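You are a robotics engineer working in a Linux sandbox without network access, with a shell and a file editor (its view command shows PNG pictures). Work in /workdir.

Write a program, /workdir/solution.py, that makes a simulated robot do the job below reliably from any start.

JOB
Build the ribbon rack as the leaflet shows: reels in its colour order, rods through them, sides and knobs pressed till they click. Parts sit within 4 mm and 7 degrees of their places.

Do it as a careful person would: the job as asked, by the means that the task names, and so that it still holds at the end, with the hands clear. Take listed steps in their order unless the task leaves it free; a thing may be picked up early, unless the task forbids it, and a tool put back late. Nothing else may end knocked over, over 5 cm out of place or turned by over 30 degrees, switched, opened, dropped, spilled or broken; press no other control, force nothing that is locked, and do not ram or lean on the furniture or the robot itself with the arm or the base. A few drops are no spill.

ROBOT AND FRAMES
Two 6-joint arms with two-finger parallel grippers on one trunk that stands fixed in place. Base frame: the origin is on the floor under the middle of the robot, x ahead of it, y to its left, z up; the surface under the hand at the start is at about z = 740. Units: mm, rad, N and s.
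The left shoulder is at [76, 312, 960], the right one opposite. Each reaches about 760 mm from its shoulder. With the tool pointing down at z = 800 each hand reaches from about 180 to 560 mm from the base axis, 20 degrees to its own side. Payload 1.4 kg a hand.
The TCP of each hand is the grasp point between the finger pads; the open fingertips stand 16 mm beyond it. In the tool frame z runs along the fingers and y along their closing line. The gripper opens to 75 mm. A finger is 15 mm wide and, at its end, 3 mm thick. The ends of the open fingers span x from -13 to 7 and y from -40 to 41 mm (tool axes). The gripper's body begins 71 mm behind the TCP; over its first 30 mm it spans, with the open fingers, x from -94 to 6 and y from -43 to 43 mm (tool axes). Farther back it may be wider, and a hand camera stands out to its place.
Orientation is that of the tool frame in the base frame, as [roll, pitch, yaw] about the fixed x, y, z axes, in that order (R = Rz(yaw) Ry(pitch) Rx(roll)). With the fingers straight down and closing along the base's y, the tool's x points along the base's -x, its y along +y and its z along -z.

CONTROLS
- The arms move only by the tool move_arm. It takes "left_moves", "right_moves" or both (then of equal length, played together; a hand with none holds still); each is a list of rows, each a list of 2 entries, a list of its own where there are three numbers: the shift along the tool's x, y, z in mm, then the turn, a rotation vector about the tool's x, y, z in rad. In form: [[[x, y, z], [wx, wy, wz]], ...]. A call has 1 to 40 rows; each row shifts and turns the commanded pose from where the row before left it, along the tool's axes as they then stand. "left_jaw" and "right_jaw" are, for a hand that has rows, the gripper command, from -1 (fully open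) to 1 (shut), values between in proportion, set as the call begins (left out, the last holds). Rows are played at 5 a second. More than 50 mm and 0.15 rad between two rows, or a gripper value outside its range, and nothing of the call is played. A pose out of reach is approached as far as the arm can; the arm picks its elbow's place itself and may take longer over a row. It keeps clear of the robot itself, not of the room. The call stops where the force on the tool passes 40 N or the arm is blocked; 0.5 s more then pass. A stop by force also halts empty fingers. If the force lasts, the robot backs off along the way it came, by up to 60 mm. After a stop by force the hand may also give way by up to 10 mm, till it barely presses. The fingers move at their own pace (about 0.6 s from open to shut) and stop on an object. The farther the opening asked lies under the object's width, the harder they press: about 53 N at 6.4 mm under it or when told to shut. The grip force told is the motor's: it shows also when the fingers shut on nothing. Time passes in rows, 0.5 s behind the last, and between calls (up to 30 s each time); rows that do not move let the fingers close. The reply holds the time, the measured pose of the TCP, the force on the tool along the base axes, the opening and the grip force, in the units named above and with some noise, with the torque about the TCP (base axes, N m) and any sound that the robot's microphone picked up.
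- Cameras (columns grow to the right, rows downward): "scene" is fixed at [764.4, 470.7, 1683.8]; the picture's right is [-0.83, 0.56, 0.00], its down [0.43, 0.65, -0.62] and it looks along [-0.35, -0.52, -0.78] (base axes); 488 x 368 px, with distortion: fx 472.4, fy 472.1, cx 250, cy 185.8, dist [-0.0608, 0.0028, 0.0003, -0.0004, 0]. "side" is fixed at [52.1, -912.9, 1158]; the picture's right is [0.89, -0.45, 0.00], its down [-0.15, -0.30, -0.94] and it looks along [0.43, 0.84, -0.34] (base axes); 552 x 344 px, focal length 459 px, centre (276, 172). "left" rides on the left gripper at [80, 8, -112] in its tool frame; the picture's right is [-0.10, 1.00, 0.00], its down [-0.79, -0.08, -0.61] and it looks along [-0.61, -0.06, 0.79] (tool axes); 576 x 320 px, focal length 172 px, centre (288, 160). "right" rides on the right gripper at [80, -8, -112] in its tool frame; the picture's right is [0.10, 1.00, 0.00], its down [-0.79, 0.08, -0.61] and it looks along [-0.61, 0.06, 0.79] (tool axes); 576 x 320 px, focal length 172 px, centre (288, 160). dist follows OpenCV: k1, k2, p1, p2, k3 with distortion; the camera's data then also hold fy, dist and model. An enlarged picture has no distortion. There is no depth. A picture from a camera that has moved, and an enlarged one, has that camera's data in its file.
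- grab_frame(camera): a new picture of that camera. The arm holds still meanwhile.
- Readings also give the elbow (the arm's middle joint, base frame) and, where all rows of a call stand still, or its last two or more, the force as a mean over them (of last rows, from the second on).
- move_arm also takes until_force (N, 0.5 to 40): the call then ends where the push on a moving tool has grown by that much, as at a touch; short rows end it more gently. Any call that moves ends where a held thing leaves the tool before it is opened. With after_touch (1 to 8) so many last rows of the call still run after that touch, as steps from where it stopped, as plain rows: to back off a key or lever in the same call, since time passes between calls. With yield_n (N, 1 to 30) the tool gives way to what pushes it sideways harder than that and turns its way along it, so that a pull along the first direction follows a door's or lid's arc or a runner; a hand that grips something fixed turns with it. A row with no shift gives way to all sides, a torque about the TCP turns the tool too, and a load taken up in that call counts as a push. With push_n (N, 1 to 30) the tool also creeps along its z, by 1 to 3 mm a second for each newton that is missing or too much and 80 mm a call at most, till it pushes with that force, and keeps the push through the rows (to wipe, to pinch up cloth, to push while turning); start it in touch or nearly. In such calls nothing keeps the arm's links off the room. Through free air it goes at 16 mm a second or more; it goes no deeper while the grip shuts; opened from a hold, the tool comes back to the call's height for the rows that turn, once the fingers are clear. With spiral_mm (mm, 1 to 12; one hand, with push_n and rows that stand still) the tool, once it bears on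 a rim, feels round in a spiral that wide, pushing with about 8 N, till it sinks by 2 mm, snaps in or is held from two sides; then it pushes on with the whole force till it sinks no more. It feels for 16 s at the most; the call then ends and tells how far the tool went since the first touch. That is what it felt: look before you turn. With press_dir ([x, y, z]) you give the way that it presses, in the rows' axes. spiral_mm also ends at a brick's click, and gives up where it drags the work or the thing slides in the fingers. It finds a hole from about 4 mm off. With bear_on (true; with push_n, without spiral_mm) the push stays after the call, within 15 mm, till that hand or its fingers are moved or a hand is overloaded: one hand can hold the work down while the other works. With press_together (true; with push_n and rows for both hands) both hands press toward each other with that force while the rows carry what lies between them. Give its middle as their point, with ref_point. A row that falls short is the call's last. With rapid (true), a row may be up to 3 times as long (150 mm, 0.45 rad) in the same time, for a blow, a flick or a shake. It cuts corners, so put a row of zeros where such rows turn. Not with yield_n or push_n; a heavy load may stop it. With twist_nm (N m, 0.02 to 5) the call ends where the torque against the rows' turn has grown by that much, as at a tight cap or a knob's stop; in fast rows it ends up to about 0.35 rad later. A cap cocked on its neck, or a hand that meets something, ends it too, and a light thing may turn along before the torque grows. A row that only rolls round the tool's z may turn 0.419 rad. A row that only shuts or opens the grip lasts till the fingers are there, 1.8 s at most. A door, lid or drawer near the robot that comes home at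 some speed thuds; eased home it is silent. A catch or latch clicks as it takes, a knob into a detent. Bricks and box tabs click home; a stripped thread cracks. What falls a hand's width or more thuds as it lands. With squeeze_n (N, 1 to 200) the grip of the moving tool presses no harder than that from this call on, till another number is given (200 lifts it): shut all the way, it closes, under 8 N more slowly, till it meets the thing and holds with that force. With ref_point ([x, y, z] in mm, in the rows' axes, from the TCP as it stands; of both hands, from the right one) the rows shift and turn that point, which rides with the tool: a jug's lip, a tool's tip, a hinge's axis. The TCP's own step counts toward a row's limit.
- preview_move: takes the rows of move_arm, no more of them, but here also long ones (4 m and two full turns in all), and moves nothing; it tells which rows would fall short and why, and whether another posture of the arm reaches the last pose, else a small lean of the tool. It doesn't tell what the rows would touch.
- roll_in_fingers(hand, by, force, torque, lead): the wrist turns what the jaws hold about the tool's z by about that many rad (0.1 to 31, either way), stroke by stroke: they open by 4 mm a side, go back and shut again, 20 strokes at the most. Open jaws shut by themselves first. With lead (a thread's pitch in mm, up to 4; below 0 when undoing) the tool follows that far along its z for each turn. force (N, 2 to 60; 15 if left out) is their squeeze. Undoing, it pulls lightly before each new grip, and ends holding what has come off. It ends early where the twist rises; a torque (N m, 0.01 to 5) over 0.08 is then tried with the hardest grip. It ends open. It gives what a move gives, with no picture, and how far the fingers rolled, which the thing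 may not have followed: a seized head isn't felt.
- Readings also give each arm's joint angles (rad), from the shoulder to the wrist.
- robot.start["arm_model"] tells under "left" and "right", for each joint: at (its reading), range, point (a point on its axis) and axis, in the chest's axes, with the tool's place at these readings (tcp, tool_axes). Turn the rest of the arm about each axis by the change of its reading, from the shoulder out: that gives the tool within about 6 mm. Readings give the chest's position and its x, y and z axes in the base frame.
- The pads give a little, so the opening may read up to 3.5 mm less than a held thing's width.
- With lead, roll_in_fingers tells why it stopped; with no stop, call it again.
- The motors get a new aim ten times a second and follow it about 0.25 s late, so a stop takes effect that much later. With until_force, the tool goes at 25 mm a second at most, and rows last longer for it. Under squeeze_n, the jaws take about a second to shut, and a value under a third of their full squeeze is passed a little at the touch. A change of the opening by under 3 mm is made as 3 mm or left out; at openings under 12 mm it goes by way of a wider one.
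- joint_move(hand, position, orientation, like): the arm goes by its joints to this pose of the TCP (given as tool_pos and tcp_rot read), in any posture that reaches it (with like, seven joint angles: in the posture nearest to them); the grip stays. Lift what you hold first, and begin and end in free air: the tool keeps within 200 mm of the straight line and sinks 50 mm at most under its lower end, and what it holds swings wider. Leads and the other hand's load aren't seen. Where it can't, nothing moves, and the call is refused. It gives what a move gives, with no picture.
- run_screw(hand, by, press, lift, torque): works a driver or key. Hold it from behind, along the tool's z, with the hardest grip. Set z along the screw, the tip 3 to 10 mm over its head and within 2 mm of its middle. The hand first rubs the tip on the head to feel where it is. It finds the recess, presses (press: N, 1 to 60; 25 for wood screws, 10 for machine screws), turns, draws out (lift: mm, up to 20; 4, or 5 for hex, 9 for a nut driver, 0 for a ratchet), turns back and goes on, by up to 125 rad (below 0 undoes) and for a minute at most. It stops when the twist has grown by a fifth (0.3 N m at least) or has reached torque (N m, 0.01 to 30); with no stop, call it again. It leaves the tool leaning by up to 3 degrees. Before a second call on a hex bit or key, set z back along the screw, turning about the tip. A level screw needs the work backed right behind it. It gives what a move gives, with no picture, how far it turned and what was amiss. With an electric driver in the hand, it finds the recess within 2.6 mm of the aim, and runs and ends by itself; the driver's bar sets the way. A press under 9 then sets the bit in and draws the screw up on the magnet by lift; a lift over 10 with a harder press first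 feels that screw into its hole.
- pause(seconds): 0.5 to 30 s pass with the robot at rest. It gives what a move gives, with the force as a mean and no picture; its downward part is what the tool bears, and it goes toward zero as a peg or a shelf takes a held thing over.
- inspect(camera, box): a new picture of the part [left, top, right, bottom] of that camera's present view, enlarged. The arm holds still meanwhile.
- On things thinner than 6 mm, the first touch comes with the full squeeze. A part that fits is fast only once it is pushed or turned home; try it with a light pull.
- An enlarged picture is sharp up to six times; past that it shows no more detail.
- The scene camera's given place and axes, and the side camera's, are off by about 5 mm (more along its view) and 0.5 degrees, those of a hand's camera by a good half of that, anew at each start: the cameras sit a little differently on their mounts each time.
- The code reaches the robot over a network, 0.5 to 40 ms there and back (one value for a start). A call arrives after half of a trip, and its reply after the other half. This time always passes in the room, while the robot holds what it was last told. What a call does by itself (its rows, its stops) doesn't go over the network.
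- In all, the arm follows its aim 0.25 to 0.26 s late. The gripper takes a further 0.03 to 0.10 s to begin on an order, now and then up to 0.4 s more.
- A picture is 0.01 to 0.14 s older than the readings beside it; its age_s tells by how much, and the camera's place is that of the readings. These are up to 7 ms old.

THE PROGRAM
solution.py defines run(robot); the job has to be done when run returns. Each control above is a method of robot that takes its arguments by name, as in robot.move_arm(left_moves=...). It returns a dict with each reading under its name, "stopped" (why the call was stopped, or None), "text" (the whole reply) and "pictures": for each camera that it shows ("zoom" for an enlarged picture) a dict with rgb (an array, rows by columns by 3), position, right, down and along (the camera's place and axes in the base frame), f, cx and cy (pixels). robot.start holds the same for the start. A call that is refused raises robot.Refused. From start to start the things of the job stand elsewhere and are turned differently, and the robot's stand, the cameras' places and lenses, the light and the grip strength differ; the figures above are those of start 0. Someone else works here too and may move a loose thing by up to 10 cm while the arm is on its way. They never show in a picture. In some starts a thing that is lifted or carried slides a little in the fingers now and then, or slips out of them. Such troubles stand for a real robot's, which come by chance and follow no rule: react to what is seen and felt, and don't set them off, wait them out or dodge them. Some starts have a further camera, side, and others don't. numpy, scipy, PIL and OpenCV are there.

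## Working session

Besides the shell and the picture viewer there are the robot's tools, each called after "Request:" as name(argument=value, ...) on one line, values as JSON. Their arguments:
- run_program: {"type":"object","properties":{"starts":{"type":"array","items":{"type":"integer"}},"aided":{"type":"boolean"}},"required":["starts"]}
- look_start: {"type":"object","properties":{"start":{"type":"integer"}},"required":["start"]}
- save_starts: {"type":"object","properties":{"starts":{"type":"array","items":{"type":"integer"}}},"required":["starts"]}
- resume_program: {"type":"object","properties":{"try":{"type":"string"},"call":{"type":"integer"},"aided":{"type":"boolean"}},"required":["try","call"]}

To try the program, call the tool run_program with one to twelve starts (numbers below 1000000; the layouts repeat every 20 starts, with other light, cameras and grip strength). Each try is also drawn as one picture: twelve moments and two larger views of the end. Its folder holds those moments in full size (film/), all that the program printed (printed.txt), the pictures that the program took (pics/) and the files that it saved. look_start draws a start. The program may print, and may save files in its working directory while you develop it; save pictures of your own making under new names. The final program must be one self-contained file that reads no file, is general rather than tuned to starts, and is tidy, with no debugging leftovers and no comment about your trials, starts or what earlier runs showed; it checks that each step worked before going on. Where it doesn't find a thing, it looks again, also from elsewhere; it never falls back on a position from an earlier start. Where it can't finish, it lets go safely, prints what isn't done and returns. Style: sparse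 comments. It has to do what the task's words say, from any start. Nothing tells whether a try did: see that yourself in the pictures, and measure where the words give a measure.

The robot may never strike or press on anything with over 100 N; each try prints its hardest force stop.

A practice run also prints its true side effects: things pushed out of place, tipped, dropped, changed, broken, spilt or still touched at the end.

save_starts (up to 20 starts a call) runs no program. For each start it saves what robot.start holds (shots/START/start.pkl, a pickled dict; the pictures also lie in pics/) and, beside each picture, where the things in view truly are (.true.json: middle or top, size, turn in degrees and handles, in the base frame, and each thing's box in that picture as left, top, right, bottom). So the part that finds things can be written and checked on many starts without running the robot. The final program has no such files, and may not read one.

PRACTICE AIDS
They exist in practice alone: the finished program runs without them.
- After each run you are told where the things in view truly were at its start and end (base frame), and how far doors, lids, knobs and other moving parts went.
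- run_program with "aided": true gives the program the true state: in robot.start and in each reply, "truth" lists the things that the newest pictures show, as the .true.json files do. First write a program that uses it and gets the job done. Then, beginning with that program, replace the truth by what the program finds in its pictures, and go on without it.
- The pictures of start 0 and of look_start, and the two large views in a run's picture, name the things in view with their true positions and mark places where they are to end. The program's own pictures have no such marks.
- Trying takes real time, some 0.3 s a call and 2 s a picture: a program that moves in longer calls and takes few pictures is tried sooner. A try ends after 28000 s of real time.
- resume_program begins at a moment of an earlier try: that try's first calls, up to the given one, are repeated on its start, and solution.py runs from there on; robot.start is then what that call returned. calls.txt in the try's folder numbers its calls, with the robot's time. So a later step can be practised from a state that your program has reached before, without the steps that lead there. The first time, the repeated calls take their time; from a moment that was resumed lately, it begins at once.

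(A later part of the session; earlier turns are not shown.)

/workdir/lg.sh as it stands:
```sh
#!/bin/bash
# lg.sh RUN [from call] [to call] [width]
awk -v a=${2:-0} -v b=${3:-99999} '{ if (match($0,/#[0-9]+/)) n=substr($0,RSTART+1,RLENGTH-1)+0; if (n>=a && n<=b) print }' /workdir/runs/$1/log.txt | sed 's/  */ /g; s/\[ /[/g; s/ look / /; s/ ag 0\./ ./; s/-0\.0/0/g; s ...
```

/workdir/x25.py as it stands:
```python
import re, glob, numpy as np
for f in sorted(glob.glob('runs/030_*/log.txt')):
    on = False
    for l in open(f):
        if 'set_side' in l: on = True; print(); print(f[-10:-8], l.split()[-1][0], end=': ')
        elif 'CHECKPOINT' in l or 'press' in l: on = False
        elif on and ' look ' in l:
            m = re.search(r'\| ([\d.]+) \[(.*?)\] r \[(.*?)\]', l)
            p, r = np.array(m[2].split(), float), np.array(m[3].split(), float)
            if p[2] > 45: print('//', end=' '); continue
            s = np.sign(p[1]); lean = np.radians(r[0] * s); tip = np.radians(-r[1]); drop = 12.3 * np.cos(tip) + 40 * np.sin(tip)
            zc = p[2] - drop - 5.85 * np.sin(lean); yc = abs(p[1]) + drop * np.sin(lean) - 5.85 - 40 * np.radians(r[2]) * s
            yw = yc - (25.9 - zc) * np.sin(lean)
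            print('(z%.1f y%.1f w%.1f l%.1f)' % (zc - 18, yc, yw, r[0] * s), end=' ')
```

Request:
run_program(starts=[80,82,84,85,88,91,89,93,98,61,72,77], aided=true)

```text
start 80: the program ran to its end; ended at 1091 s after 645 calls; force stops 0; side effects: none; picture: runs/032_start80/film.png
truly, at the start (base frame, mm): rod middle [433.0, 165.0, 769.0], turned -90.0 degrees; rod middle [433.0, -445.0, 769.0], turned -90.0 degrees; red ribbon reel middle [513.0, -305.0, 777.0], turned 180.0 degrees; orange ribbon reel middle [353.0, 25.0, 777.0], turned 180.0 degrees; yellow ribbon reel middle [513.0, 95.0, 777.0], turned 180.0 degrees; green ribbon reel middle [353.0, -375.0, 777.0], turned 180.0 degrees; teal ribbon reel middle [513.0, 25.0, 777.0], turned 180.0 degrees; blue ribbon reel middle [513.0, -375.0, 777.0], turned 180.0 degrees; purple ribbon reel middle [353.0, -305.0, 777.0], turned 180.0 degrees; pink ribbon reel middle [353.0, 95.0, 777.0], turned 180.0 degrees; top rail middle [543.0, -140.0, 764.0], turned -90.0 degrees; rack side middle [433.0, 235.0, 798.0], turned -90.0 degrees; rod knob middle [433.0, 60.0, 761.0], turned 0.0 degrees; rack side middle [433.0, -515.0, 798.0], turned -90.0 degrees; rod knob middle [433.0, -340.0, 761.0], turned 0.0 degrees; rack base middle [394.0, -140.0, 763.0], turned -90.0 degrees
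truly, at the end (base frame, mm): rod middle [443.0, -140.0, 794.0], turned -179.0 degrees; rod middle [353.0, -141.0, 794.0], turned -179.0 degrees; red ribbon reel middle [354.0, -103.0, 796.0], turned -180.0 degrees; orange ribbon reel middle [354.0, -129.0, 796.0], turned -180.0 degrees; yellow ribbon reel middle [353.0, -156.0, 796.0], turned -180.0 degrees; green ribbon reel middle [354.0, -183.0, 796.0], turned -180.0 degrees; teal ribbon reel middle [444.0, -101.0, 796.0], turned 180.0 degrees; blue ribbon reel middle [442.0, -127.0, 796.0], turned -180.0 degrees; purple ribbon reel middle [443.0, -155.0, 796.0], turned -180.0 degrees; pink ribbon reel middle [443.0, -181.0, 796.0], turned -180.0 degrees; top rail middle [398.0, -141.0, 846.0], turned 91.0 degrees; rack side middle [398.0, -81.0, 803.0], turned -90.0 degrees; rod knob middle [444.0, -220.0, 794.0], turned 1.0 degrees; rack side middle [398.0, -203.0, 803.0], turned -89.0 degrees; rod knob middle [354.0, -220.0, 794.0], turned 1.0 degrees; rack base middle [394.0, -142.0, 763.0], turned -90.0 degrees
The rack is built.

start 82: the program ran to its end; ended at 1060 s after 629 calls; force stops 0; side effects: none; picture: runs/032_start82/film.png
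truly, at the start (base frame, mm): rod middle [383.0, 115.0, 769.0], turned -90.0 degrees; rod middle [383.0, -495.0, 769.0], turned -90.0 degrees; red ribbon reel middle [463.0, -355.0, 777.0], turned 180.0 degrees; orange ribbon reel middle [303.0, -25.0, 777.0], turned 180.0 degrees; yellow ribbon reel middle [463.0, 45.0, 777.0], turned 180.0 degrees; green ribbon reel middle [303.0, -425.0, 777.0], turned 180.0 degrees; teal ribbon reel middle [463.0, -25.0, 777.0], turned 180.0 degrees; blue ribbon reel middle [463.0, -425.0, 777.0], turned 180.0 degrees; purple ribbon reel middle [303.0, -355.0, 777.0], turned 180.0 degrees; pink ribbon reel middle [303.0, 45.0, 777.0], turned 180.0 degrees; top rail middle [493.0, -190.0, 764.0], turned -90.0 degrees; rack side middle [383.0, 185.0, 798.0], turned -90.0 degrees; rod knob middle [383.0, 10.0, 761.0], turned 0.0 degrees; rack side middle [383.0, -565.0, 798.0], turned -90.0 degrees; rod knob middle [383.0, -390.0, 761.0], turned 0.0 degrees; rack base middle [344.0, -190.0, 763.0], turned -90.0 degrees
truly, at the end (base frame, mm): rod middle [393.0, -192.0, 794.0], turned -180.0 degrees; rod middle [303.0, -191.0, 794.0], turned -180.0 degrees; red ribbon reel middle [302.0, -154.0, 795.0], turned -180.0 degrees; orange ribbon reel middle [302.0, -179.0, 795.0], turned 179.0 degrees; yellow ribbon reel middle [303.0, -207.0, 796.0], turned -180.0 degrees; green ribbon reel middle [303.0, -232.0, 796.0], turned -180.0 degrees; teal ribbon reel middle [393.0, -152.0, 796.0], turned 0.0 degrees; blue ribbon reel middle [393.0, -180.0, 796.0], turned 0.0 degrees; purple ribbon reel middle [393.0, -205.0, 796.0], turned 1.0 degrees; pink ribbon reel middle [393.0, -233.0, 796.0], turned -180.0 degrees; top rail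 middle [348.0, -192.0, 846.0], turned -90.0 degrees; rack side middle [348.0, -132.0, 803.0], turned -90.0 degrees; rod knob middle [393.0, -271.0, 794.0], turned 0.0 degrees; rack side middle [348.0, -254.0, 803.0], turned -90.0 degrees; rod knob middle [304.0, -270.0, 794.0], turned -180.0 degrees; rack base middle [345.0, -193.0, 763.0], turned -90.0 degrees
The rack is built.

start 84: the program ran to its end; ended at 1189 s after 706 calls; force stops 0; side effects: none; picture: runs/032_start84/film.png
truly, at the start (base frame, mm): rod middle [483.0, 215.0, 769.0], turned -90.0 degrees; rod middle [483.0, -395.0, 769.0], turned -90.0 degrees; red ribbon reel middle [563.0, -255.0, 777.0], turned 180.0 degrees; orange ribbon reel middle [403.0, 75.0, 777.0], turned 180.0 degrees; yellow ribbon reel middle [563.0, 145.0, 777.0], turned 180.0 degrees; green ribbon reel middle [403.0, -325.0, 777.0], turned 180.0 degrees; teal ribbon reel middle [563.0, 75.0, 777.0], turned 180.0 degrees; blue ribbon reel middle [563.0, -325.0, 777.0], turned 180.0 degrees; purple ribbon reel middle [403.0, -255.0, 777.0], turned 180.0 degrees; pink ribbon reel middle [403.0, 145.0, 777.0], turned 180.0 degrees; top rail middle [601.0, -143.0, 763.0], turned 80.0 degrees; rack side middle [483.0, 285.0, 798.0], turned -90.0 degrees; rod knob middle [483.0, 110.0, 761.0], turned 0.0 degrees; rack side middle [483.0, -465.0, 798.0], turned -90.0 degrees; rod knob middle [483.0, -290.0, 761.0], turned 0.0 degrees; rack base middle [444.0, -90.0, 763.0], turned -90.0 degrees
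truly, at the end (base frame, mm): rod middle [495.0, -90.0, 794.0], turned 0.0 degrees; rod middle [404.0, -90.0, 794.0], turned -180.0 degrees; red ribbon reel middle [404.0, -52.0, 796.0], turned 0.0 degrees; orange ribbon reel middle [405.0, -79.0, 796.0], turned 0.0 degrees; yellow ribbon reel middle [404.0, -106.0, 796.0], turned 0.0 degrees; green ribbon reel middle [405.0, -132.0, 796.0], turned 0.0 degrees; teal ribbon reel middle [495.0, -51.0, 796.0], turned 0.0 degrees; blue ribbon reel middle [495.0, -78.0, 796.0], turned -3.0 degrees; purple ribbon reel middle [494.0, -104.0, 796.0], turned 0.0 degrees; pink ribbon reel middle [494.0, -131.0, 796.0], turned 0.0 degrees; top rail middle [449.0, -92.0, 846.0], turned 90.0 degrees; rack side middle [450.0, -31.0, 803.0], turned -90.0 degrees; rod knob middle [494.0, -170.0, 794.0], turned 0.0 degrees; rack side middle [449.0, -153.0, 803.0], turned -90.0 degrees; rod knob middle [405.0, -169.0, 794.0], turned 0.0 degrees; rack base middle [446.0, -92.0, 763.0], turned -90.0 degrees
The rack is built.

start 85: the program ran to its end; ended at 1128 s after 575 calls; force stops 0; side effects: none; picture: runs/032_start85/film.png
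truly, at the start (base frame, mm): rod middle [433.0, 165.0, 769.0], turned -90.0 degrees; rod middle [433.0, -445.0, 769.0], turned -90.0 degrees; red ribbon reel middle [513.0, -305.0, 777.0], turned 180.0 degrees; orange ribbon reel middle [353.0, 25.0, 777.0], turned 180.0 degrees; yellow ribbon reel middle [513.0, 95.0, 777.0], turned 180.0 degrees; green ribbon reel middle [353.0, -375.0, 777.0], turned 180.0 degrees; teal ribbon reel middle [513.0, 25.0, 777.0], turned 180.0 degrees; blue ribbon reel middle [513.0, -375.0, 777.0], turned 180.0 degrees; purple ribbon reel middle [353.0, -305.0, 777.0], turned 180.0 degrees; pink ribbon reel middle [353.0, 95.0, 777.0], turned 180.0 degrees; top rail middle [543.0, -140.0, 764.0], turned -90.0 degrees; rack side middle [433.0, 235.0, 798.0], turned -90.0 degrees; rod knob middle [433.0, 60.0, 761.0], turned 0.0 degrees; rack side middle [433.0, -515.0, 798.0], turned -90.0 degrees; rod knob middle [433.0, -340.0, 761.0], turned 0.0 degrees; rack base middle [394.0, -140.0, 763.0], turned -90.0 degrees
truly, at the end (base frame, mm): rod middle [443.0, -139.0, 794.0], turned 180.0 degrees; rod middle [353.0, -137.0, 794.0], turned -180.0 degrees; red ribbon reel middle [354.0, -102.0, 796.0], turned -180.0 degrees; orange ribbon reel middle [352.0, -128.0, 796.0], turned 0.0 degrees; yellow ribbon reel middle [354.0, -154.0, 795.0], turned 0.0 degrees; green ribbon reel middle [353.0, -181.0, 796.0], turned 0.0 degrees; teal ribbon reel middle [443.0, -100.0, 796.0], turned 0.0 degrees; blue ribbon reel middle [443.0, -128.0, 796.0], turned -3.0 degrees; purple ribbon reel middle [444.0, -153.0, 795.0], turned 0.0 degrees; pink ribbon reel middle [444.0, -179.0, 795.0], turned 0.0 degrees; top rail middle [543.0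, -140.0, 764.0], turned -89.0 degrees; rack side middle [398.0, -79.0, 803.0], turned -90.0 degrees; rod knob middle [433.0, 60.0, 761.0], turned 0.0 degrees; rack side middle [398.0, -201.0, 803.0], turned -90.0 degrees; rod knob middle [521.0, -214.0, 760.0], turned 36.0 degrees; rack base middle [395.0, -140.0, 763.0], turned -90.0 degrees
Gave up: there is no way to take the right knob.
Not in the rack: right knob, left knob, rail.

start 88: the program ran to its end; ended at 1330 s after 774 calls; force stops 0; side effects: none; picture: runs/032_start88/film.png
truly, at the start (base frame, mm): rod middle [483.0, 165.0, 769.0], turned -90.0 degrees; rod middle [483.0, -445.0, 769.0], turned -90.0 degrees; red ribbon reel middle [563.0, -305.0, 777.0], turned 180.0 degrees; orange ribbon reel middle [403.0, 25.0, 777.0], turned 180.0 degrees; yellow ribbon reel middle [563.0, 95.0, 777.0], turned 180.0 degrees; green ribbon reel middle [403.0, -375.0, 777.0], turned 180.0 degrees; teal ribbon reel middle [563.0, 25.0, 777.0], turned 180.0 degrees; blue ribbon reel middle [563.0, -375.0, 777.0], turned 180.0 degrees; purple ribbon reel middle [403.0, -305.0, 777.0], turned 180.0 degrees; pink ribbon reel middle [403.0, 95.0, 777.0], turned 180.0 degrees; top rail middle [593.0, -140.0, 764.0], turned -90.0 degrees; rack side middle [483.0, 235.0, 798.0], turned -90.0 degrees; rod knob middle [483.0, 60.0, 761.0], turned 0.0 degrees; rack side middle [483.0, -515.0, 798.0], turned -90.0 degrees; rod knob middle [483.0, -340.0, 761.0], turned 0.0 degrees; rack base middle [444.0, -140.0, 763.0], turned -90.0 degrees
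truly, at the end (base frame, mm): rod middle [494.0, -140.0, 794.0], turned -180.0 degrees; rod middle [404.0, -140.0, 794.0], turned -180.0 degrees; red ribbon reel middle [404.0, -103.0, 796.0], turned 180.0 degrees; orange ribbon reel middle [403.0, -130.0, 796.0], turned 180.0 degrees; yellow ribbon reel middle [403.0, -156.0, 795.0], turned 0.0 degrees; green ribbon reel middle [404.0, -183.0, 796.0], turned 0.0 degrees; teal ribbon reel middle [493.0, -102.0, 795.0], turned -180.0 degrees; blue ribbon reel middle [493.0, -128.0, 796.0], turned 0.0 degrees; purple ribbon reel middle [493.0, -154.0, 796.0], turned -180.0 degrees; pink ribbon reel middle [494.0, -181.0, 795.0], turned 0.0 degrees; top rail middle [449.0, -142.0, 846.0], turned 90.0 degrees; rack side middle [448.0, -81.0, 803.0], turned -90.0 degrees; rod knob middle [494.0, -220.0, 794.0], turned 0.0 degrees; rack side middle [449.0, -203.0, 803.0], turned -90.0 degrees; rod knob middle [404.0, -220.0, 794.0], turned 0.0 degrees; rack base middle [445.0, -142.0, 763.0], turned -90.0 degrees
The rack is built.

start 91: the program ran to its end; ended at 1054 s after 542 calls; force stops 0; side effects: none; picture: runs/032_start91/film.png
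truly, at the start (base frame, mm): rod middle [383.0, 165.0, 769.0], turned -90.0 degrees; rod middle [383.0, -445.0, 769.0], turned -90.0 degrees; red ribbon reel middle [463.0, -305.0, 777.0], turned 180.0 degrees; orange ribbon reel middle [303.0, 25.0, 777.0], turned 180.0 degrees; yellow ribbon reel middle [463.0, 95.0, 777.0], turned 180.0 degrees; green ribbon reel middle [303.0, -375.0, 777.0], turned 180.0 degrees; teal ribbon reel middle [463.0, 25.0, 777.0], turned 180.0 degrees; blue ribbon reel middle [463.0, -375.0, 777.0], turned 180.0 degrees; purple ribbon reel middle [303.0, -305.0, 777.0], turned 180.0 degrees; pink ribbon reel middle [303.0, 95.0, 777.0], turned 180.0 degrees; top rail middle [493.0, -140.0, 764.0], turned -90.0 degrees; rack side middle [383.0, 235.0, 798.0], turned -90.0 degrees; rod knob middle [383.0, 60.0, 761.0], turned 0.0 degrees; rack side middle [383.0, -515.0, 798.0], turned -90.0 degrees; rod knob middle [383.0, -340.0, 761.0], turned 0.0 degrees; rack base middle [344.0, -140.0, 763.0], turned -90.0 degrees
truly, at the end (base frame, mm): rod middle [393.0, -137.0, 794.0], turned -179.0 degrees; rod middle [496.0, -34.0, 758.0], turned 143.0 degrees; red ribbon reel middle [304.0, -100.0, 795.0], turned 0.0 degrees; orange ribbon reel middle [303.0, -128.0, 796.0], turned -1.0 degrees; yellow ribbon reel middle [304.0, -154.0, 795.0], turned 0.0 degrees; green ribbon reel middle [302.0, -181.0, 795.0], turned -180.0 degrees; teal ribbon reel middle [392.0, -101.0, 795.0], turned -180.0 degrees; blue ribbon reel middle [393.0, -126.0, 796.0], turned -180.0 degrees; purple ribbon reel middle [392.0, -154.0, 796.0], turned -180.0 degrees; pink ribbon reel middle [393.0, -181.0, 796.0], turned 0.0 degrees; top rail middle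 [494.0, -140.0, 764.0], turned -91.0 degrees; rack side middle [348.0, -79.0, 803.0], turned -90.0 degrees; rod knob middle [383.0, 60.0, 761.0], turned 0.0 degrees; rack side middle [348.0, -201.0, 803.0], turned -90.0 degrees; rod knob middle [383.0, -340.0, 761.0], turned 0.0 degrees; rack base middle [345.0, -140.0, 763.0], turned -90.0 degrees
Gave up: there is no way to take the right rod.
Not in the rack: right rod, right knob, left knob, rail.

start 89: the program ran to its end; ended at 1024 s after 593 calls; force stops 0; side effects: none; picture: runs/032_start89/film.png
truly, at the start (base frame, mm): rod middle [383.0, 115.0, 769.0], turned -90.0 degrees; rod middle [383.0, -495.0, 769.0], turned -90.0 degrees; red ribbon reel middle [463.0, -355.0, 777.0], turned 180.0 degrees; orange ribbon reel middle [303.0, -25.0, 777.0], turned 180.0 degrees; yellow ribbon reel middle [463.0, 45.0, 777.0], turned 180.0 degrees; green ribbon reel middle [303.0, -425.0, 777.0], turned 180.0 degrees; teal ribbon reel middle [463.0, -25.0, 777.0], turned 180.0 degrees; blue ribbon reel middle [463.0, -425.0, 777.0], turned 180.0 degrees; purple ribbon reel middle [303.0, -355.0, 777.0], turned 180.0 degrees; pink ribbon reel middle [303.0, 45.0, 777.0], turned 180.0 degrees; top rail middle [493.0, -190.0, 764.0], turned -90.0 degrees; rack side middle [383.0, 185.0, 798.0], turned -90.0 degrees; rod knob middle [383.0, 10.0, 761.0], turned 0.0 degrees; rack side middle [383.0, -565.0, 798.0], turned -90.0 degrees; rod knob middle [383.0, -390.0, 761.0], turned 0.0 degrees; rack base middle [344.0, -190.0, 763.0], turned -90.0 degrees
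truly, at the end (base frame, mm): rod middle [392.0, -190.0, 794.0], turned -180.0 degrees; rod middle [302.0, -190.0, 794.0], turned -180.0 degrees; red ribbon reel middle [302.0, -152.0, 796.0], turned -180.0 degrees; orange ribbon reel middle [302.0, -178.0, 796.0], turned -180.0 degrees; yellow ribbon reel middle [303.0, -205.0, 796.0], turned 179.0 degrees; green ribbon reel middle [303.0, -230.0, 796.0], turned -180.0 degrees; teal ribbon reel middle [393.0, -153.0, 796.0], turned -180.0 degrees; blue ribbon reel middle [392.0, -178.0, 796.0], turned 0.0 degrees; purple ribbon reel middle [392.0, -205.0, 795.0], turned -180.0 degrees; pink ribbon reel middle [392.0, -231.0, 796.0], turned 180.0 degrees; top rail middle [348.0, -191.0, 846.0], turned -90.0 degrees; rack side middle [348.0, -130.0, 803.0], turned 90.0 degrees; rod knob middle [393.0, -269.0, 794.0], turned 0.0 degrees; rack side middle [348.0, -252.0, 803.0], turned -90.0 degrees; rod knob middle [303.0, -269.0, 794.0], turned -180.0 degrees; rack base middle [344.0, -191.0, 763.0], turned -90.0 degrees
The rack is built.

start 93: the program ran to its end; ended at 640 s after 284 calls; force stops 0; side effects: none; picture: runs/032_start93/film.png
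truly, at the start (base frame, mm): rod middle [433.0, 165.0, 769.0], turned -90.0 degrees; rod middle [433.0, -445.0, 769.0], turned -90.0 degrees; red ribbon reel middle [513.0, -305.0, 777.0], turned 180.0 degrees; orange ribbon reel middle [353.0, 25.0, 777.0], turned 180.0 degrees; yellow ribbon reel middle [513.0, 95.0, 777.0], turned 180.0 degrees; green ribbon reel middle [353.0, -375.0, 777.0], turned 180.0 degrees; teal ribbon reel middle [513.0, 25.0, 777.0], turned 180.0 degrees; blue ribbon reel middle [513.0, -375.0, 777.0], turned 180.0 degrees; purple ribbon reel middle [353.0, -305.0, 777.0], turned 180.0 degrees; pink ribbon reel middle [353.0, 95.0, 777.0], turned 180.0 degrees; top rail middle [537.0, -188.0, 764.0], turned 111.0 degrees; rack side middle [433.0, 235.0, 798.0], turned -90.0 degrees; rod knob middle [433.0, 60.0, 761.0], turned 0.0 degrees; rack side middle [433.0, -515.0, 798.0], turned -90.0 degrees; rod knob middle [433.0, -340.0, 761.0], turned 0.0 degrees; rack base middle [394.0, -140.0, 763.0], turned -90.0 degrees
truly, at the end (base frame, mm): rod middle [433.0, 165.0, 769.0], turned -90.0 degrees; rod middle [433.0, -445.0, 769.0], turned -90.0 degrees; red ribbon reel middle [352.0, -101.0, 795.0], turned 180.0 degrees; orange ribbon reel middle [354.0, -127.0, 796.0], turned 0.0 degrees; yellow ribbon reel middle [354.0, -154.0, 795.0], turned -175.0 degrees; green ribbon reel middle [353.0, -375.0, 778.0], turned 180.0 degrees; teal ribbon reel middle [444.0, -99.0, 795.0], turned 0.0 degrees; blue ribbon reel middle [443.0, -127.0, 796.0], turned -179.0 degrees; purple ribbon reel middle [444.0, -154.0, 795.0], turned 0.0 degrees; pink ribbon reel middle [443.0, -180.0, 796.0], turned -179.0 degrees; top rail middle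 [537.0, -188.0, 764.0], turned 112.0 degrees; rack side middle [433.0, 235.0, 798.0], turned -90.0 degrees; rod knob middle [433.0, 60.0, 761.0], turned 0.0 degrees; rack side middle [433.0, -515.0, 798.0], turned -90.0 degrees; rod knob middle [433.0, -340.0, 761.0], turned 0.0 degrees; rack base middle [395.0, -140.0, 763.0], turned -90.0 degrees
Gave up: there is no way to take the yellow reel.
Not in the rack: yellow reel, green reel, left side, right side, left rod, right rod, right knob, left knob, rail.

start 98: the program ran to its end; ended at 1126 s after 655 calls; force stops 0; side effects: none; picture: runs/032_start98/film.png
truly, at the start (base frame, mm): rod middle [433.0, 265.0, 769.0], turned -90.0 degrees; rod middle [433.0, -345.0, 769.0], turned -90.0 degrees; red ribbon reel middle [513.0, -205.0, 777.0], turned 180.0 degrees; orange ribbon reel middle [353.0, 125.0, 777.0], turned 180.0 degrees; yellow ribbon reel middle [513.0, 195.0, 777.0], turned 180.0 degrees; green ribbon reel middle [353.0, -275.0, 777.0], turned 180.0 degrees; teal ribbon reel middle [513.0, 125.0, 777.0], turned 180.0 degrees; blue ribbon reel middle [513.0, -275.0, 777.0], turned 180.0 degrees; purple ribbon reel middle [353.0, -205.0, 777.0], turned 180.0 degrees; pink ribbon reel middle [353.0, 195.0, 777.0], turned 180.0 degrees; top rail middle [520.0, -75.0, 761.0], turned 101.0 degrees; rack side middle [433.0, 335.0, 798.0], turned -90.0 degrees; rod knob middle [433.0, 160.0, 761.0], turned 0.0 degrees; rack side middle [433.0, -415.0, 798.0], turned -90.0 degrees; rod knob middle [433.0, -240.0, 761.0], turned 0.0 degrees; rack base middle [394.0, -40.0, 763.0], turned -90.0 degrees
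truly, at the end (base frame, mm): rod middle [444.0, -40.0, 794.0], turned -180.0 degrees; rod middle [353.0, -41.0, 794.0], turned -179.0 degrees; red ribbon reel middle [354.0, -3.0, 796.0], turned -180.0 degrees; orange ribbon reel middle [354.0, -29.0, 796.0], turned -180.0 degrees; yellow ribbon reel middle [354.0, -56.0, 796.0], turned 0.0 degrees; green ribbon reel middle [353.0, -83.0, 796.0], turned -180.0 degrees; teal ribbon reel middle [444.0, -1.0, 796.0], turned -180.0 degrees; blue ribbon reel middle [444.0, -28.0, 796.0], turned -180.0 degrees; purple ribbon reel middle [444.0, -56.0, 796.0], turned 180.0 degrees; pink ribbon reel middle [443.0, -82.0, 796.0], turned 0.0 degrees; top rail middle [398.0, -42.0, 846.0], turned 90.0 degrees; rack side middle [398.0, 19.0, 803.0], turned -90.0 degrees; rod knob middle [444.0, -120.0, 794.0], turned 1.0 degrees; rack side middle [399.0, -103.0, 803.0], turned -90.0 degrees; rod knob middle [354.0, -120.0, 794.0], turned 1.0 degrees; pink tray middle [558.0, -595.0, 751.0], turned 0.0 degrees
The rack is built.

start 61: the program ran to its end; ended at 985 s after 562 calls; force stops 0; side effects: none; picture: runs/032_start61/film.png
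truly, at the start (base frame, mm): rod middle [433.0, 165.0, 769.0], turned -90.0 degrees; rod middle [433.0, -445.0, 769.0], turned -90.0 degrees; red ribbon reel middle [513.0, -305.0, 777.0], turned 180.0 degrees; orange ribbon reel middle [353.0, 25.0, 777.0], turned 180.0 degrees; yellow ribbon reel middle [513.0, 95.0, 777.0], turned 180.0 degrees; green ribbon reel middle [353.0, -375.0, 777.0], turned 180.0 degrees; teal ribbon reel middle [513.0, 25.0, 777.0], turned 180.0 degrees; blue ribbon reel middle [513.0, -375.0, 777.0], turned 180.0 degrees; purple ribbon reel middle [353.0, -305.0, 777.0], turned 180.0 degrees; pink ribbon reel middle [353.0, 95.0, 777.0], turned 180.0 degrees; top rail middle [543.0, -140.0, 764.0], turned -90.0 degrees; rack side middle [433.0, 235.0, 798.0], turned -90.0 degrees; rod knob middle [433.0, 60.0, 761.0], turned 0.0 degrees; rack side middle [433.0, -515.0, 798.0], turned -90.0 degrees; rod knob middle [433.0, -340.0, 761.0], turned 0.0 degrees; rack base middle [394.0, -140.0, 763.0], turned -90.0 degrees
truly, at the end (base frame, mm): rod middle [443.0, -140.0, 794.0], turned -180.0 degrees; rod middle [353.0, -140.0, 794.0], turned 180.0 degrees; red ribbon reel middle [354.0, -103.0, 796.0], turned -180.0 degrees; orange ribbon reel middle [354.0, -129.0, 796.0], turned -1.0 degrees; yellow ribbon reel middle [354.0, -156.0, 796.0], turned 180.0 degrees; green ribbon reel middle [354.0, -181.0, 795.0], turned 0.0 degrees; teal ribbon reel middle [443.0, -101.0, 796.0], turned -1.0 degrees; blue ribbon reel middle [443.0, -128.0, 796.0], turned -180.0 degrees; purple ribbon reel middle [444.0, -154.0, 796.0], turned -179.0 degrees; pink ribbon reel middle [443.0, -180.0, 796.0], turned -180.0 degrees; top rail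 middle [398.0, -142.0, 846.0], turned 90.0 degrees; rack side middle [398.0, -80.0, 803.0], turned -90.0 degrees; rod knob middle [443.0, -219.0, 794.0], turned 0.0 degrees; rack side middle [398.0, -202.0, 803.0], turned -90.0 degrees; rod knob middle [353.0, -219.0, 794.0], turned 0.0 degrees; rack base middle [395.0, -141.0, 763.0], turned -90.0 degrees
The rack is built.

start 72: the program ran to its end; ended at 1054 s after 605 calls; force stops 0; side effects: none; picture: runs/032_start72/film.png
truly, at the start (base frame, mm): rod middle [433.0, 165.0, 769.0], turned -90.0 degrees; rod middle [433.0, -445.0, 769.0], turned -90.0 degrees; red ribbon reel middle [513.0, -305.0, 777.0], turned 180.0 degrees; orange ribbon reel middle [353.0, 25.0, 777.0], turned 180.0 degrees; yellow ribbon reel middle [513.0, 95.0, 777.0], turned 180.0 degrees; green ribbon reel middle [353.0, -375.0, 777.0], turned 180.0 degrees; teal ribbon reel middle [513.0, 25.0, 777.0], turned 180.0 degrees; blue ribbon reel middle [513.0, -375.0, 777.0], turned 180.0 degrees; purple ribbon reel middle [353.0, -305.0, 777.0], turned 180.0 degrees; pink ribbon reel middle [353.0, 95.0, 777.0], turned 180.0 degrees; top rail middle [543.0, -140.0, 764.0], turned -90.0 degrees; rack side middle [433.0, 235.0, 798.0], turned -90.0 degrees; rod knob middle [433.0, 60.0, 761.0], turned 0.0 degrees; rack side middle [433.0, -515.0, 798.0], turned -90.0 degrees; rod knob middle [433.0, -340.0, 761.0], turned 0.0 degrees; rack base middle [394.0, -140.0, 763.0], turned -90.0 degrees
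truly, at the end (base frame, mm): rod middle [443.0, -141.0, 794.0], turned 180.0 degrees; rod middle [353.0, -140.0, 794.0], turned -180.0 degrees; red ribbon reel middle [353.0, -102.0, 796.0], turned -180.0 degrees; orange ribbon reel middle [353.0, -127.0, 796.0], turned -180.0 degrees; yellow ribbon reel middle [353.0, -154.0, 796.0], turned 0.0 degrees; green ribbon reel middle [354.0, -181.0, 795.0], turned 0.0 degrees; teal ribbon reel middle [444.0, -102.0, 796.0], turned -180.0 degrees; blue ribbon reel middle [443.0, -129.0, 796.0], turned -179.0 degrees; purple ribbon reel middle [444.0, -155.0, 796.0], turned 180.0 degrees; pink ribbon reel middle [444.0, -182.0, 796.0], turned -180.0 degrees; top rail middle [399.0, -142.0, 846.0], turned -90.0 degrees; rack side middle [398.0, -81.0, 803.0], turned -90.0 degrees; rod knob middle [443.0, -220.0, 794.0], turned 0.0 degrees; rack side middle [398.0, -203.0, 803.0], turned -90.0 degrees; rod knob middle [354.0, -219.0, 794.0], turned 1.0 degrees; rack base middle [395.0, -142.0, 763.0], turned -90.0 degrees
The rack is built.

start 77: the program ran to its end; ended at 1211 s after 728 calls; force stops 0; side effects: none; picture: runs/032_start77/film.png
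truly, at the start (base frame, mm): rod middle [533.0, 165.0, 769.0], turned -90.0 degrees; rod middle [533.0, -445.0, 769.0], turned -90.0 degrees; red ribbon reel middle [613.0, -305.0, 777.0], turned 180.0 degrees; orange ribbon reel middle [453.0, 25.0, 777.0], turned 180.0 degrees; yellow ribbon reel middle [613.0, 95.0, 777.0], turned 180.0 degrees; green ribbon reel middle [453.0, -375.0, 777.0], turned 180.0 degrees; teal ribbon reel middle [613.0, 25.0, 777.0], turned 180.0 degrees; blue ribbon reel middle [613.0, -375.0, 777.0], turned 180.0 degrees; purple ribbon reel middle [453.0, -305.0, 777.0], turned 180.0 degrees; pink ribbon reel middle [453.0, 95.0, 777.0], turned 180.0 degrees; top rail middle [643.0, -140.0, 764.0], turned -90.0 degrees; rack side middle [533.0, 235.0, 798.0], turned -90.0 degrees; rod knob middle [533.0, 60.0, 761.0], turned 0.0 degrees; rack side middle [533.0, -515.0, 798.0], turned -90.0 degrees; rod knob middle [533.0, -340.0, 761.0], turned 0.0 degrees; rack base middle [494.0, -140.0, 763.0], turned -90.0 degrees
truly, at the end (base frame, mm): rod middle [543.0, -140.0, 794.0], turned -179.0 degrees; rod middle [454.0, -140.0, 794.0], turned -180.0 degrees; red ribbon reel middle [453.0, -101.0, 796.0], turned 178.0 degrees; orange ribbon reel middle [454.0, -128.0, 796.0], turned -179.0 degrees; yellow ribbon reel middle [453.0, -153.0, 796.0], turned 0.0 degrees; green ribbon reel middle [453.0, -182.0, 796.0], turned 0.0 degrees; teal ribbon reel middle [544.0, -101.0, 796.0], turned -180.0 degrees; blue ribbon reel middle [543.0, -127.0, 796.0], turned 0.0 degrees; purple ribbon reel middle [543.0, -153.0, 796.0], turned 0.0 degrees; pink ribbon reel middle [544.0, -181.0, 796.0], turned -180.0 degrees; top rail middle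 [498.0, -141.0, 846.0], turned -90.0 degrees; rack side middle [498.0, -80.0, 803.0], turned -90.0 degrees; rod knob middle [544.0, -219.0, 794.0], turned 1.0 degrees; rack side middle [498.0, -202.0, 803.0], turned -90.0 degrees; rod knob middle [454.0, -219.0, 794.0], turned 0.0 degrees; rack base middle [495.0, -141.0, 763.0], turned -90.0 degrees
The rack is built.
```

```bash
cd /workdir; for d in runs/032_*; do echo "$(basename $d): $(grep -h 'SNAG\|INJECTED' $d/log.txt | sed 's/ *SNAG //; s/the //g; s/a move was cut short: stopped in row [0-9]* //; s/; commanded.*//; s/  */ /g' | uniq -c | awk '{$1=$1; printf "%s; ", $0}' | cut -c1-420)"; done; sed -i 's/030_/032_/' x25.py; python3 x25.py | cut -c1-200
```

```text
032_start61: 
032_start72: 
032_start77: 
032_start80: 1 INJECTED DROP left side [ 57.0 244.7 126.8]; 1 injected drop; 
032_start82: 1 INJECTED DROP right side [ 59.5 -280.5 123.3]; 1 injected drop; 
032_start84: 1 INJECTED DROP rail [ 118.7 -157.4 118.1]; 1 injected drop; 1 INJECTED DROP left rod [ 50.9 228.0 58.0]; 1 injected drop; 
032_start85: 1 purple reel has shifted in hand; 1 INJECTED DROP right knob [ 57.9 -40.8 118.3]; 1 injected drop; 8 there is no way to take right knob; 
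032_start88: 1 INJECTED DROP blue reel [ 93.3 -77.6 125.3]; 1 injected drop; 1 teal reel does not sit in its place; 1 INJECTED DROP green reel [-55.8 -64.8 101.9]; 1 injected drop; 1 right side has shifted in hand; 1 right hand cannot get there; 
032_start89: 
032_start91: 1 INJECTED DROP purple reel [ -8.4 -130.6 131.6]; 1 injected drop; 1 teal reel does not sit in its place; 1 INJECTED DROP right rod [164.8 79.1 136.7]; 1 injected drop; 8 there is no way to take right rod; 
032_start93: 1 yellow reel has shifted in hand; 1 yellow reel has slipped out; 7 there is no way to take yellow reel; 
032_start98: 1 grip on knob missed; 

61 l: // // (z2.8 y55.0 w54.9 l1.5) (z-7.8 y55.6 w55.3 l1.0) (z-10.3 y55.6 w55.6 l0.0) 
61 r: // // (z4.0 y55.1 w55.0 l1.1) (z-4.6 y55.6 w55.3 l1.0) (z-10.6 y55.5 w55.6 l-0.5) 
72 l: // // (z1.1 y55.2 w55.0 l1.6) (z-6.6 y55.3 w55.0 l1.4) (z-10.7 y55.7 w55.7 l-0.0) 
72 r: // // (z2.5 y55.1 w55.0 l1.2) (z-5.4 y55.2 w55.0 l0.9) (z-11.4 y55.1 w55.1 l-0.1) 
77 l: // (z10.2 y62.5 w62.5 l1.6) (z1.3 y55.7 w55.5 l1.3) (z-7.2 y56.1 w55.7 l1.4) (z-10.8 y55.8 w55.7 l0.2) 
77 r: // // (z1.3 y54.8 w54.6 l1.5) (z-0.7 y54.9 w54.7 l1.2) (z-6.4 y55.6 w55.5 l0.1) (z-10.8 y54.9 w54.9 l-0.1) 
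80 l: 
80 l: // // (z1.0 y55.3 w55.1 l1.2) (z-7.1 y56.0 w55.7 l1.3) (z-10.2 y55.2 w55.3 l-0.2) 
80 r: // // (z2.3 y54.5 w54.5 l0.7) (z-7.9 y55.4 w55.1 l0.9) (z-11.2 y55.2 w55.4 l-0.4) 
82 l: // // (z1.4 y55.1 w54.9 l1.5) (z-1.0 y55.6 w55.4 l1.2) (z-2.4 y55.7 w55.7 l0.1) (z-8.8 y55.4 w55.5 l-0.2) 
82 r: 
82 r: // // (z2.4 y54.7 w54.6 l1.0) (z-5.4 y55.2 w55.0 l1.0) (z-11.0 y55.3 w55.3 l-0.1) 
84 l: // // (z2.7 y55.1 w55.0 l1.5) (z-0.8 y55.0 w54.9 l0.9) (z-0.1 y55.0 w55.0 l0.2) (z-0.2 y55.0 w54.9 l1.0) // (z1.1 y55.5 w55.1 l3.2) (z-0.1 y55.6 w55.2 l2.9) (z-0.2 y55.4 w55.1 l1.7) (z-0.1 y55.5
84 r: // // (z4.1 y54.8 w54.7 l1.2) (z-4.2 y55.2 w55.1 l0.7) (z-11.0 y55.0 w55.2 l-0.4) 
85 l: // // (z2.6 y55.2 w55.1 l1.4) (z-6.5 y55.5 w55.3 l0.8) (z-10.4 y55.5 w55.4 l0.1) 
85 r: // // (z2.5 y54.5 w54.4 l1.2) (z-0.7 y54.8 w54.6 l1.2) (z-1.0 y54.6 w54.6 l0.1) (z-1.1 y54.6 w54.5 l1.0) // (z3.3 y55.0 w54.7 l3.2) (z-0.7 y55.0 w54.6 l2.9) (z-0.9 y54.9 w54.7 l1.6) (z-1.0 y55.3
88 l: // // (z1.7 y55.7 w55.6 l1.0) (z-4.1 y55.9 w55.6 l1.4) (z-11.0 y55.3 w55.4 l-0.1) 
88 r: // // (z3.4 y60.3 w60.3 l0.6) 
88 r: // // (z3.2 y54.6 w54.5 l1.2) (z-4.2 y54.8 w54.7 l0.3) (z-11.2 y54.8 w54.9 l-0.3) 
89 l: // // (z2.1 y55.3 w55.2 l1.6) (z-5.4 y55.8 w55.5 l1.2) (z-10.7 y55.4 w55.5 l-0.2) 
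89 r: // // (z4.2 y54.4 w54.3 l1.3) (z-4.7 y54.6 w54.4 l0.9) (z-11.4 y54.3 w54.4 l-0.2) 
91 l: // // (z1.9 y54.9 w54.8 l1.2) (z-6.9 y55.1 w54.9 l0.9) (z-11.0 y55.1 w55.1 l-0.1) 
91 r: // // (z2.7 y55.1 w55.0 l1.1) (z-5.8 y55.6 w55.5 l0.7) (z-10.8 y55.3 w55.4 l-0.3) 
98 l: // // (z2.4 y55.1 w55.0 l1.6) (z-5.1 y55.3 w55.1 l0.8) (z-10.3 y55.1 w55.1 l-0.0) 
98 r: // // (z4.0 y55.0 w54.9 l0.9) (z-4.1 y55.3 w55.1 l1.1) (z-10.7 y55.4 w55.5 l-0.5) 
```

```bash
cd /workdir; ls; wc -l src/*; ./lg.sh 032_start93 | tail -80
```

```text
build.py
dev.py
devlib.py
e1.py
e2.py
e3.py
e4.py
ed.py
eyes.pkl
eyes2.pkl
eyes6.pkl
go.sh
hooks.py
inject.py
lg.sh
mkck.py
mont.py
ov.sh
pics
plot.py
rect.py
rl.py
rod.sh
runs
shots
sm.sh
solution.py
src
src_024
src_025
src_029
src_030
src_031
start0
t1.py
t10.py
t11.py
t12.py
t13.py
t14.py
t15.py
t16.py
t17.py
t19.py
t2.py
t20.py
t21.py
t22.py
t23.py
t24.py
t25.py
t26.py
t27.py
t3.py
t4.py
t5.py
t6.py
t7.py
t8.py
t9.py
v
x1.py
x10.py
x11.py
x12.py
x13.py
x14.py
x15.py
x16.py
x17.py
x18.py
x19.py
x2.py
x20.py
x21.py
x22.py
x23.py
x24.py
x25.py
x26.py
x27.py
x28.py
x29.py
x3.py
x30.py
x4.py
x5.py
x6.py
x7.py
x8.py
x9.py
    76 src/a_math.py
   121 src/b_shapes.py
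    78 src/c_kit.py
    18 src/c_kit2.py
   183 src/d_vision.py
   103 src/d_vision2.py
    54 src/d_vision3.py
    95 src/d_vision4.py
    58 src/e_chain.py
   156 src/f_arm.py
   276 src/g_cell.py
   175 src/h_plan.py
   133 src/i_a_find.py
   155 src/i_b_handle.py
   268 src/j_rack.py
   120 src/k_job.py
  2069 total
 #149 t250 pick orange reel right cost 1.6 w54 z[0 0 -1] rest None
 #152 r p45 .79 d0.9 b0.81 | 0.83 [-45.1 165.7 27] r [0.1 -0.2] | base [-0.9 1.2 0] r [0 0 -0.4]
 #154 r p46 .81 d0.6 b0.60 | 0.97 [-44.9 165.9 27] r [0.4 -0.1]
 #157 r p47 .80 d1.1 b0.60 | 0.88 [-46.5 164.8 28] r [0.8 0.5] slip -0.6
 #158 t264 set_reel right
 #161 r p48 .73 d0.6 b0.75 | 0.66 [-45.9 -3.9 103.1] r [14.5 -0.5] slip 0.2
 #163 r p49 .89 d0.6 b0.88 | 0.89 [-43.3 6.6 62.4] r [14 -0.4] slip -0.1
 settle x1 miss [1.1 -1.2 1.2] [-0.4 -0.2 -0.2]
 steer x1 miss [0.7 -1 0.6] [-0.3 -0.3 -0.2]
 steer x1 miss [-0.2 1.3 0.6] [0.2 -0.1 0.4]
 steer x1 miss [0.9 -0.9 0.9] [-0.1 0.1 0.1]
 #169 r p50 .81 d0.4 b0.78 | 0.86 [-44.5 12.4 46.7] r [0.1 0.5] slip 0.4
 #172 r p51 .80 d0.7 b0.79 | 0.76 [-44.8 13.1 45.1] r [0.6 -0.4]
#172 t293 install yellow reel
 #173 t293 pick yellow reel right cost 7.7 w54 z[0 0.7 -0.7] rest None
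 #177 r p52 .87 d2.3 b0.60 | 0.92 [115.4 236.6 27] r [0 -1.3]
 #179 r p53 .81 d0.7 b0.60 | 0.77 [115.3 236.6 27.1] r [0.1 -0.2]
 settle x1 miss [1.3 0.4 2] [0.3 -0.2 0]
 #183 r p54 .72 d1 b0.60 | 0.74 [116.2 234.4 27.4] r [1.6 -0.5] slip -1.6
 #184 t318 set_reel right
 TRUTH yellow reel off by [1.3 4.4 -21.3] at [-43.5 -25 81] yaw 101 tilt 106
 #186 r p55 .62 d2 b0.88 | 0.18 [-44.4 -28.7 104.3] r [14.3 0.1] slip -0.1 err [2.2 2.6 -23.3]
 #186 t326 find_in_hand right
 refit 0.08 [-45.2 -27.3 104.3] [14.5 0] 2 views
 refit 0.87 [-44.9 -23.5 81.5] [18.5 0.6] 2 views
 slid p56 .55 [2.2 -1.1 -0.5]
 TRUTH yellow reel off by [2.2 -1.1 -0.5] at [-43.5 -25 81] yaw 100 tilt 106
 #191 r p57 .83 d0.3 b0.87 | 0.77 [-43.9 -24.2 80.9] r [17.7 0.7] slip 0.7 err [2 -1.8 0]
 SNAG the yellow reel has shifted in the hand
#191 t326 recover
#195 t334 install yellow reel
 #196 t334 set_reel right
 #198 r p58 .86 d0.8 b0.92 | 0.76 [-45.2 -29.9 100.9] r [13.8 -0.2] slip 0.2 err [2.3 -1 0.1]
 #200 r p59 .79 d0.1 b0.77 | 0.78 [-45.7 -18.7 62.3] r [13.6 -0.5] slip 0
 steer x1 miss [1.1 -0.3 0.4] [-0.1 -0.2 -0.1]
 steer x1 miss [0.2 1.7 0.8] [0.3 -0.3 0.4]
 steer x4 miss [1.2 2.4 4.5] [2.7 -0.1 0.1]
 SNAG the yellow reel has slipped out
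#207 t354 recover
#213 t362 install yellow reel
 TRUTH yellow reel off by [1.5 -5.7 -5.8] at [-43.5 -14 45] yaw -175 tilt 90
 #215 t367 find yellow reel
 refit 0.25 [-46.8 -11.7 47.7] [-3.1 0.2] 3 views
 refit 0.19 [-40.7 10 41.2] [40.3 2.5] 3 views
 refit 0.19 [-41.5 13.1 41.9] [44.2 8.2] 3 views
 refit 0.31 [-154.7 -604.5 88.7] [-83 -3] 2 views
 refit 0.07 [-39 14.4 37] [39.2 9.8] 3 views
 refit 0.29 [-153.7 -598.5 89.5] [-82.4 -2.1] 1 views
 refit 0.20 [-43.1 18.5 28.2] [9.5 20.7] 3 views
 refit 0.27 [-45.6 -9.6 46.2] [1.9 -2.2] 2 views
 refit 0.24 [-54.6 22.6 32.3] [39.7 9.9] 2 views
 refit 0.17 [-41.5 -96 18.2] [-57.6 16.5] 2 views
 refit 0.25 [-46.8 10.8 27] [8.8 -50.4] 2 views
 refit 0.44 [-47.9 18.4 31.4] [33.8 -6.6] 2 views
 refit 0.33 [-48.5 18.2 29.3] [30.3 -4.2] 2 views
 refit 0.48 [-51.9 22 28.2] [34.4 -7.9] 2 views
 found p60 .00 [-51.9 22 28.2] [34.4 -7.9] [8.4 -36 16.8]
 SNAG there is no way to take the yellow reel
#255 t390 recover
#258 t433 install yellow reel
 TRUTH yellow reel off by [8.4 -36 16.8] at [-43.5 -14 45] yaw -175 tilt 90
 SNAG there is no way to take the yellow reel
#259 t433 recover
#262 t466 install yellow reel
 SNAG there is no way to take the yellow reel
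#263 t466 recover
#266 t499 install yellow reel
 SNAG there is no way to take the yellow reel
#267 t499 recover
#270 t532 install yellow reel
 SNAG there is no way to take the yellow reel
#271 t532 recover
#274 t565 install yellow reel
 SNAG there is no way to take the yellow reel
#275 t565 recover
#278 t598 install yellow reel
 SNAG there is no way to take the yellow reel
#279 t598 recover
#282 t631 wind_up
END took 2226 cpu 975 {'joint_move': 16, 'move_arm': 528, 'inspect': 51, 'grab_frame': 34, 'pause': 116} 639.7 284 ['the yellow reel has shifted in the hand', 'the yellow
```

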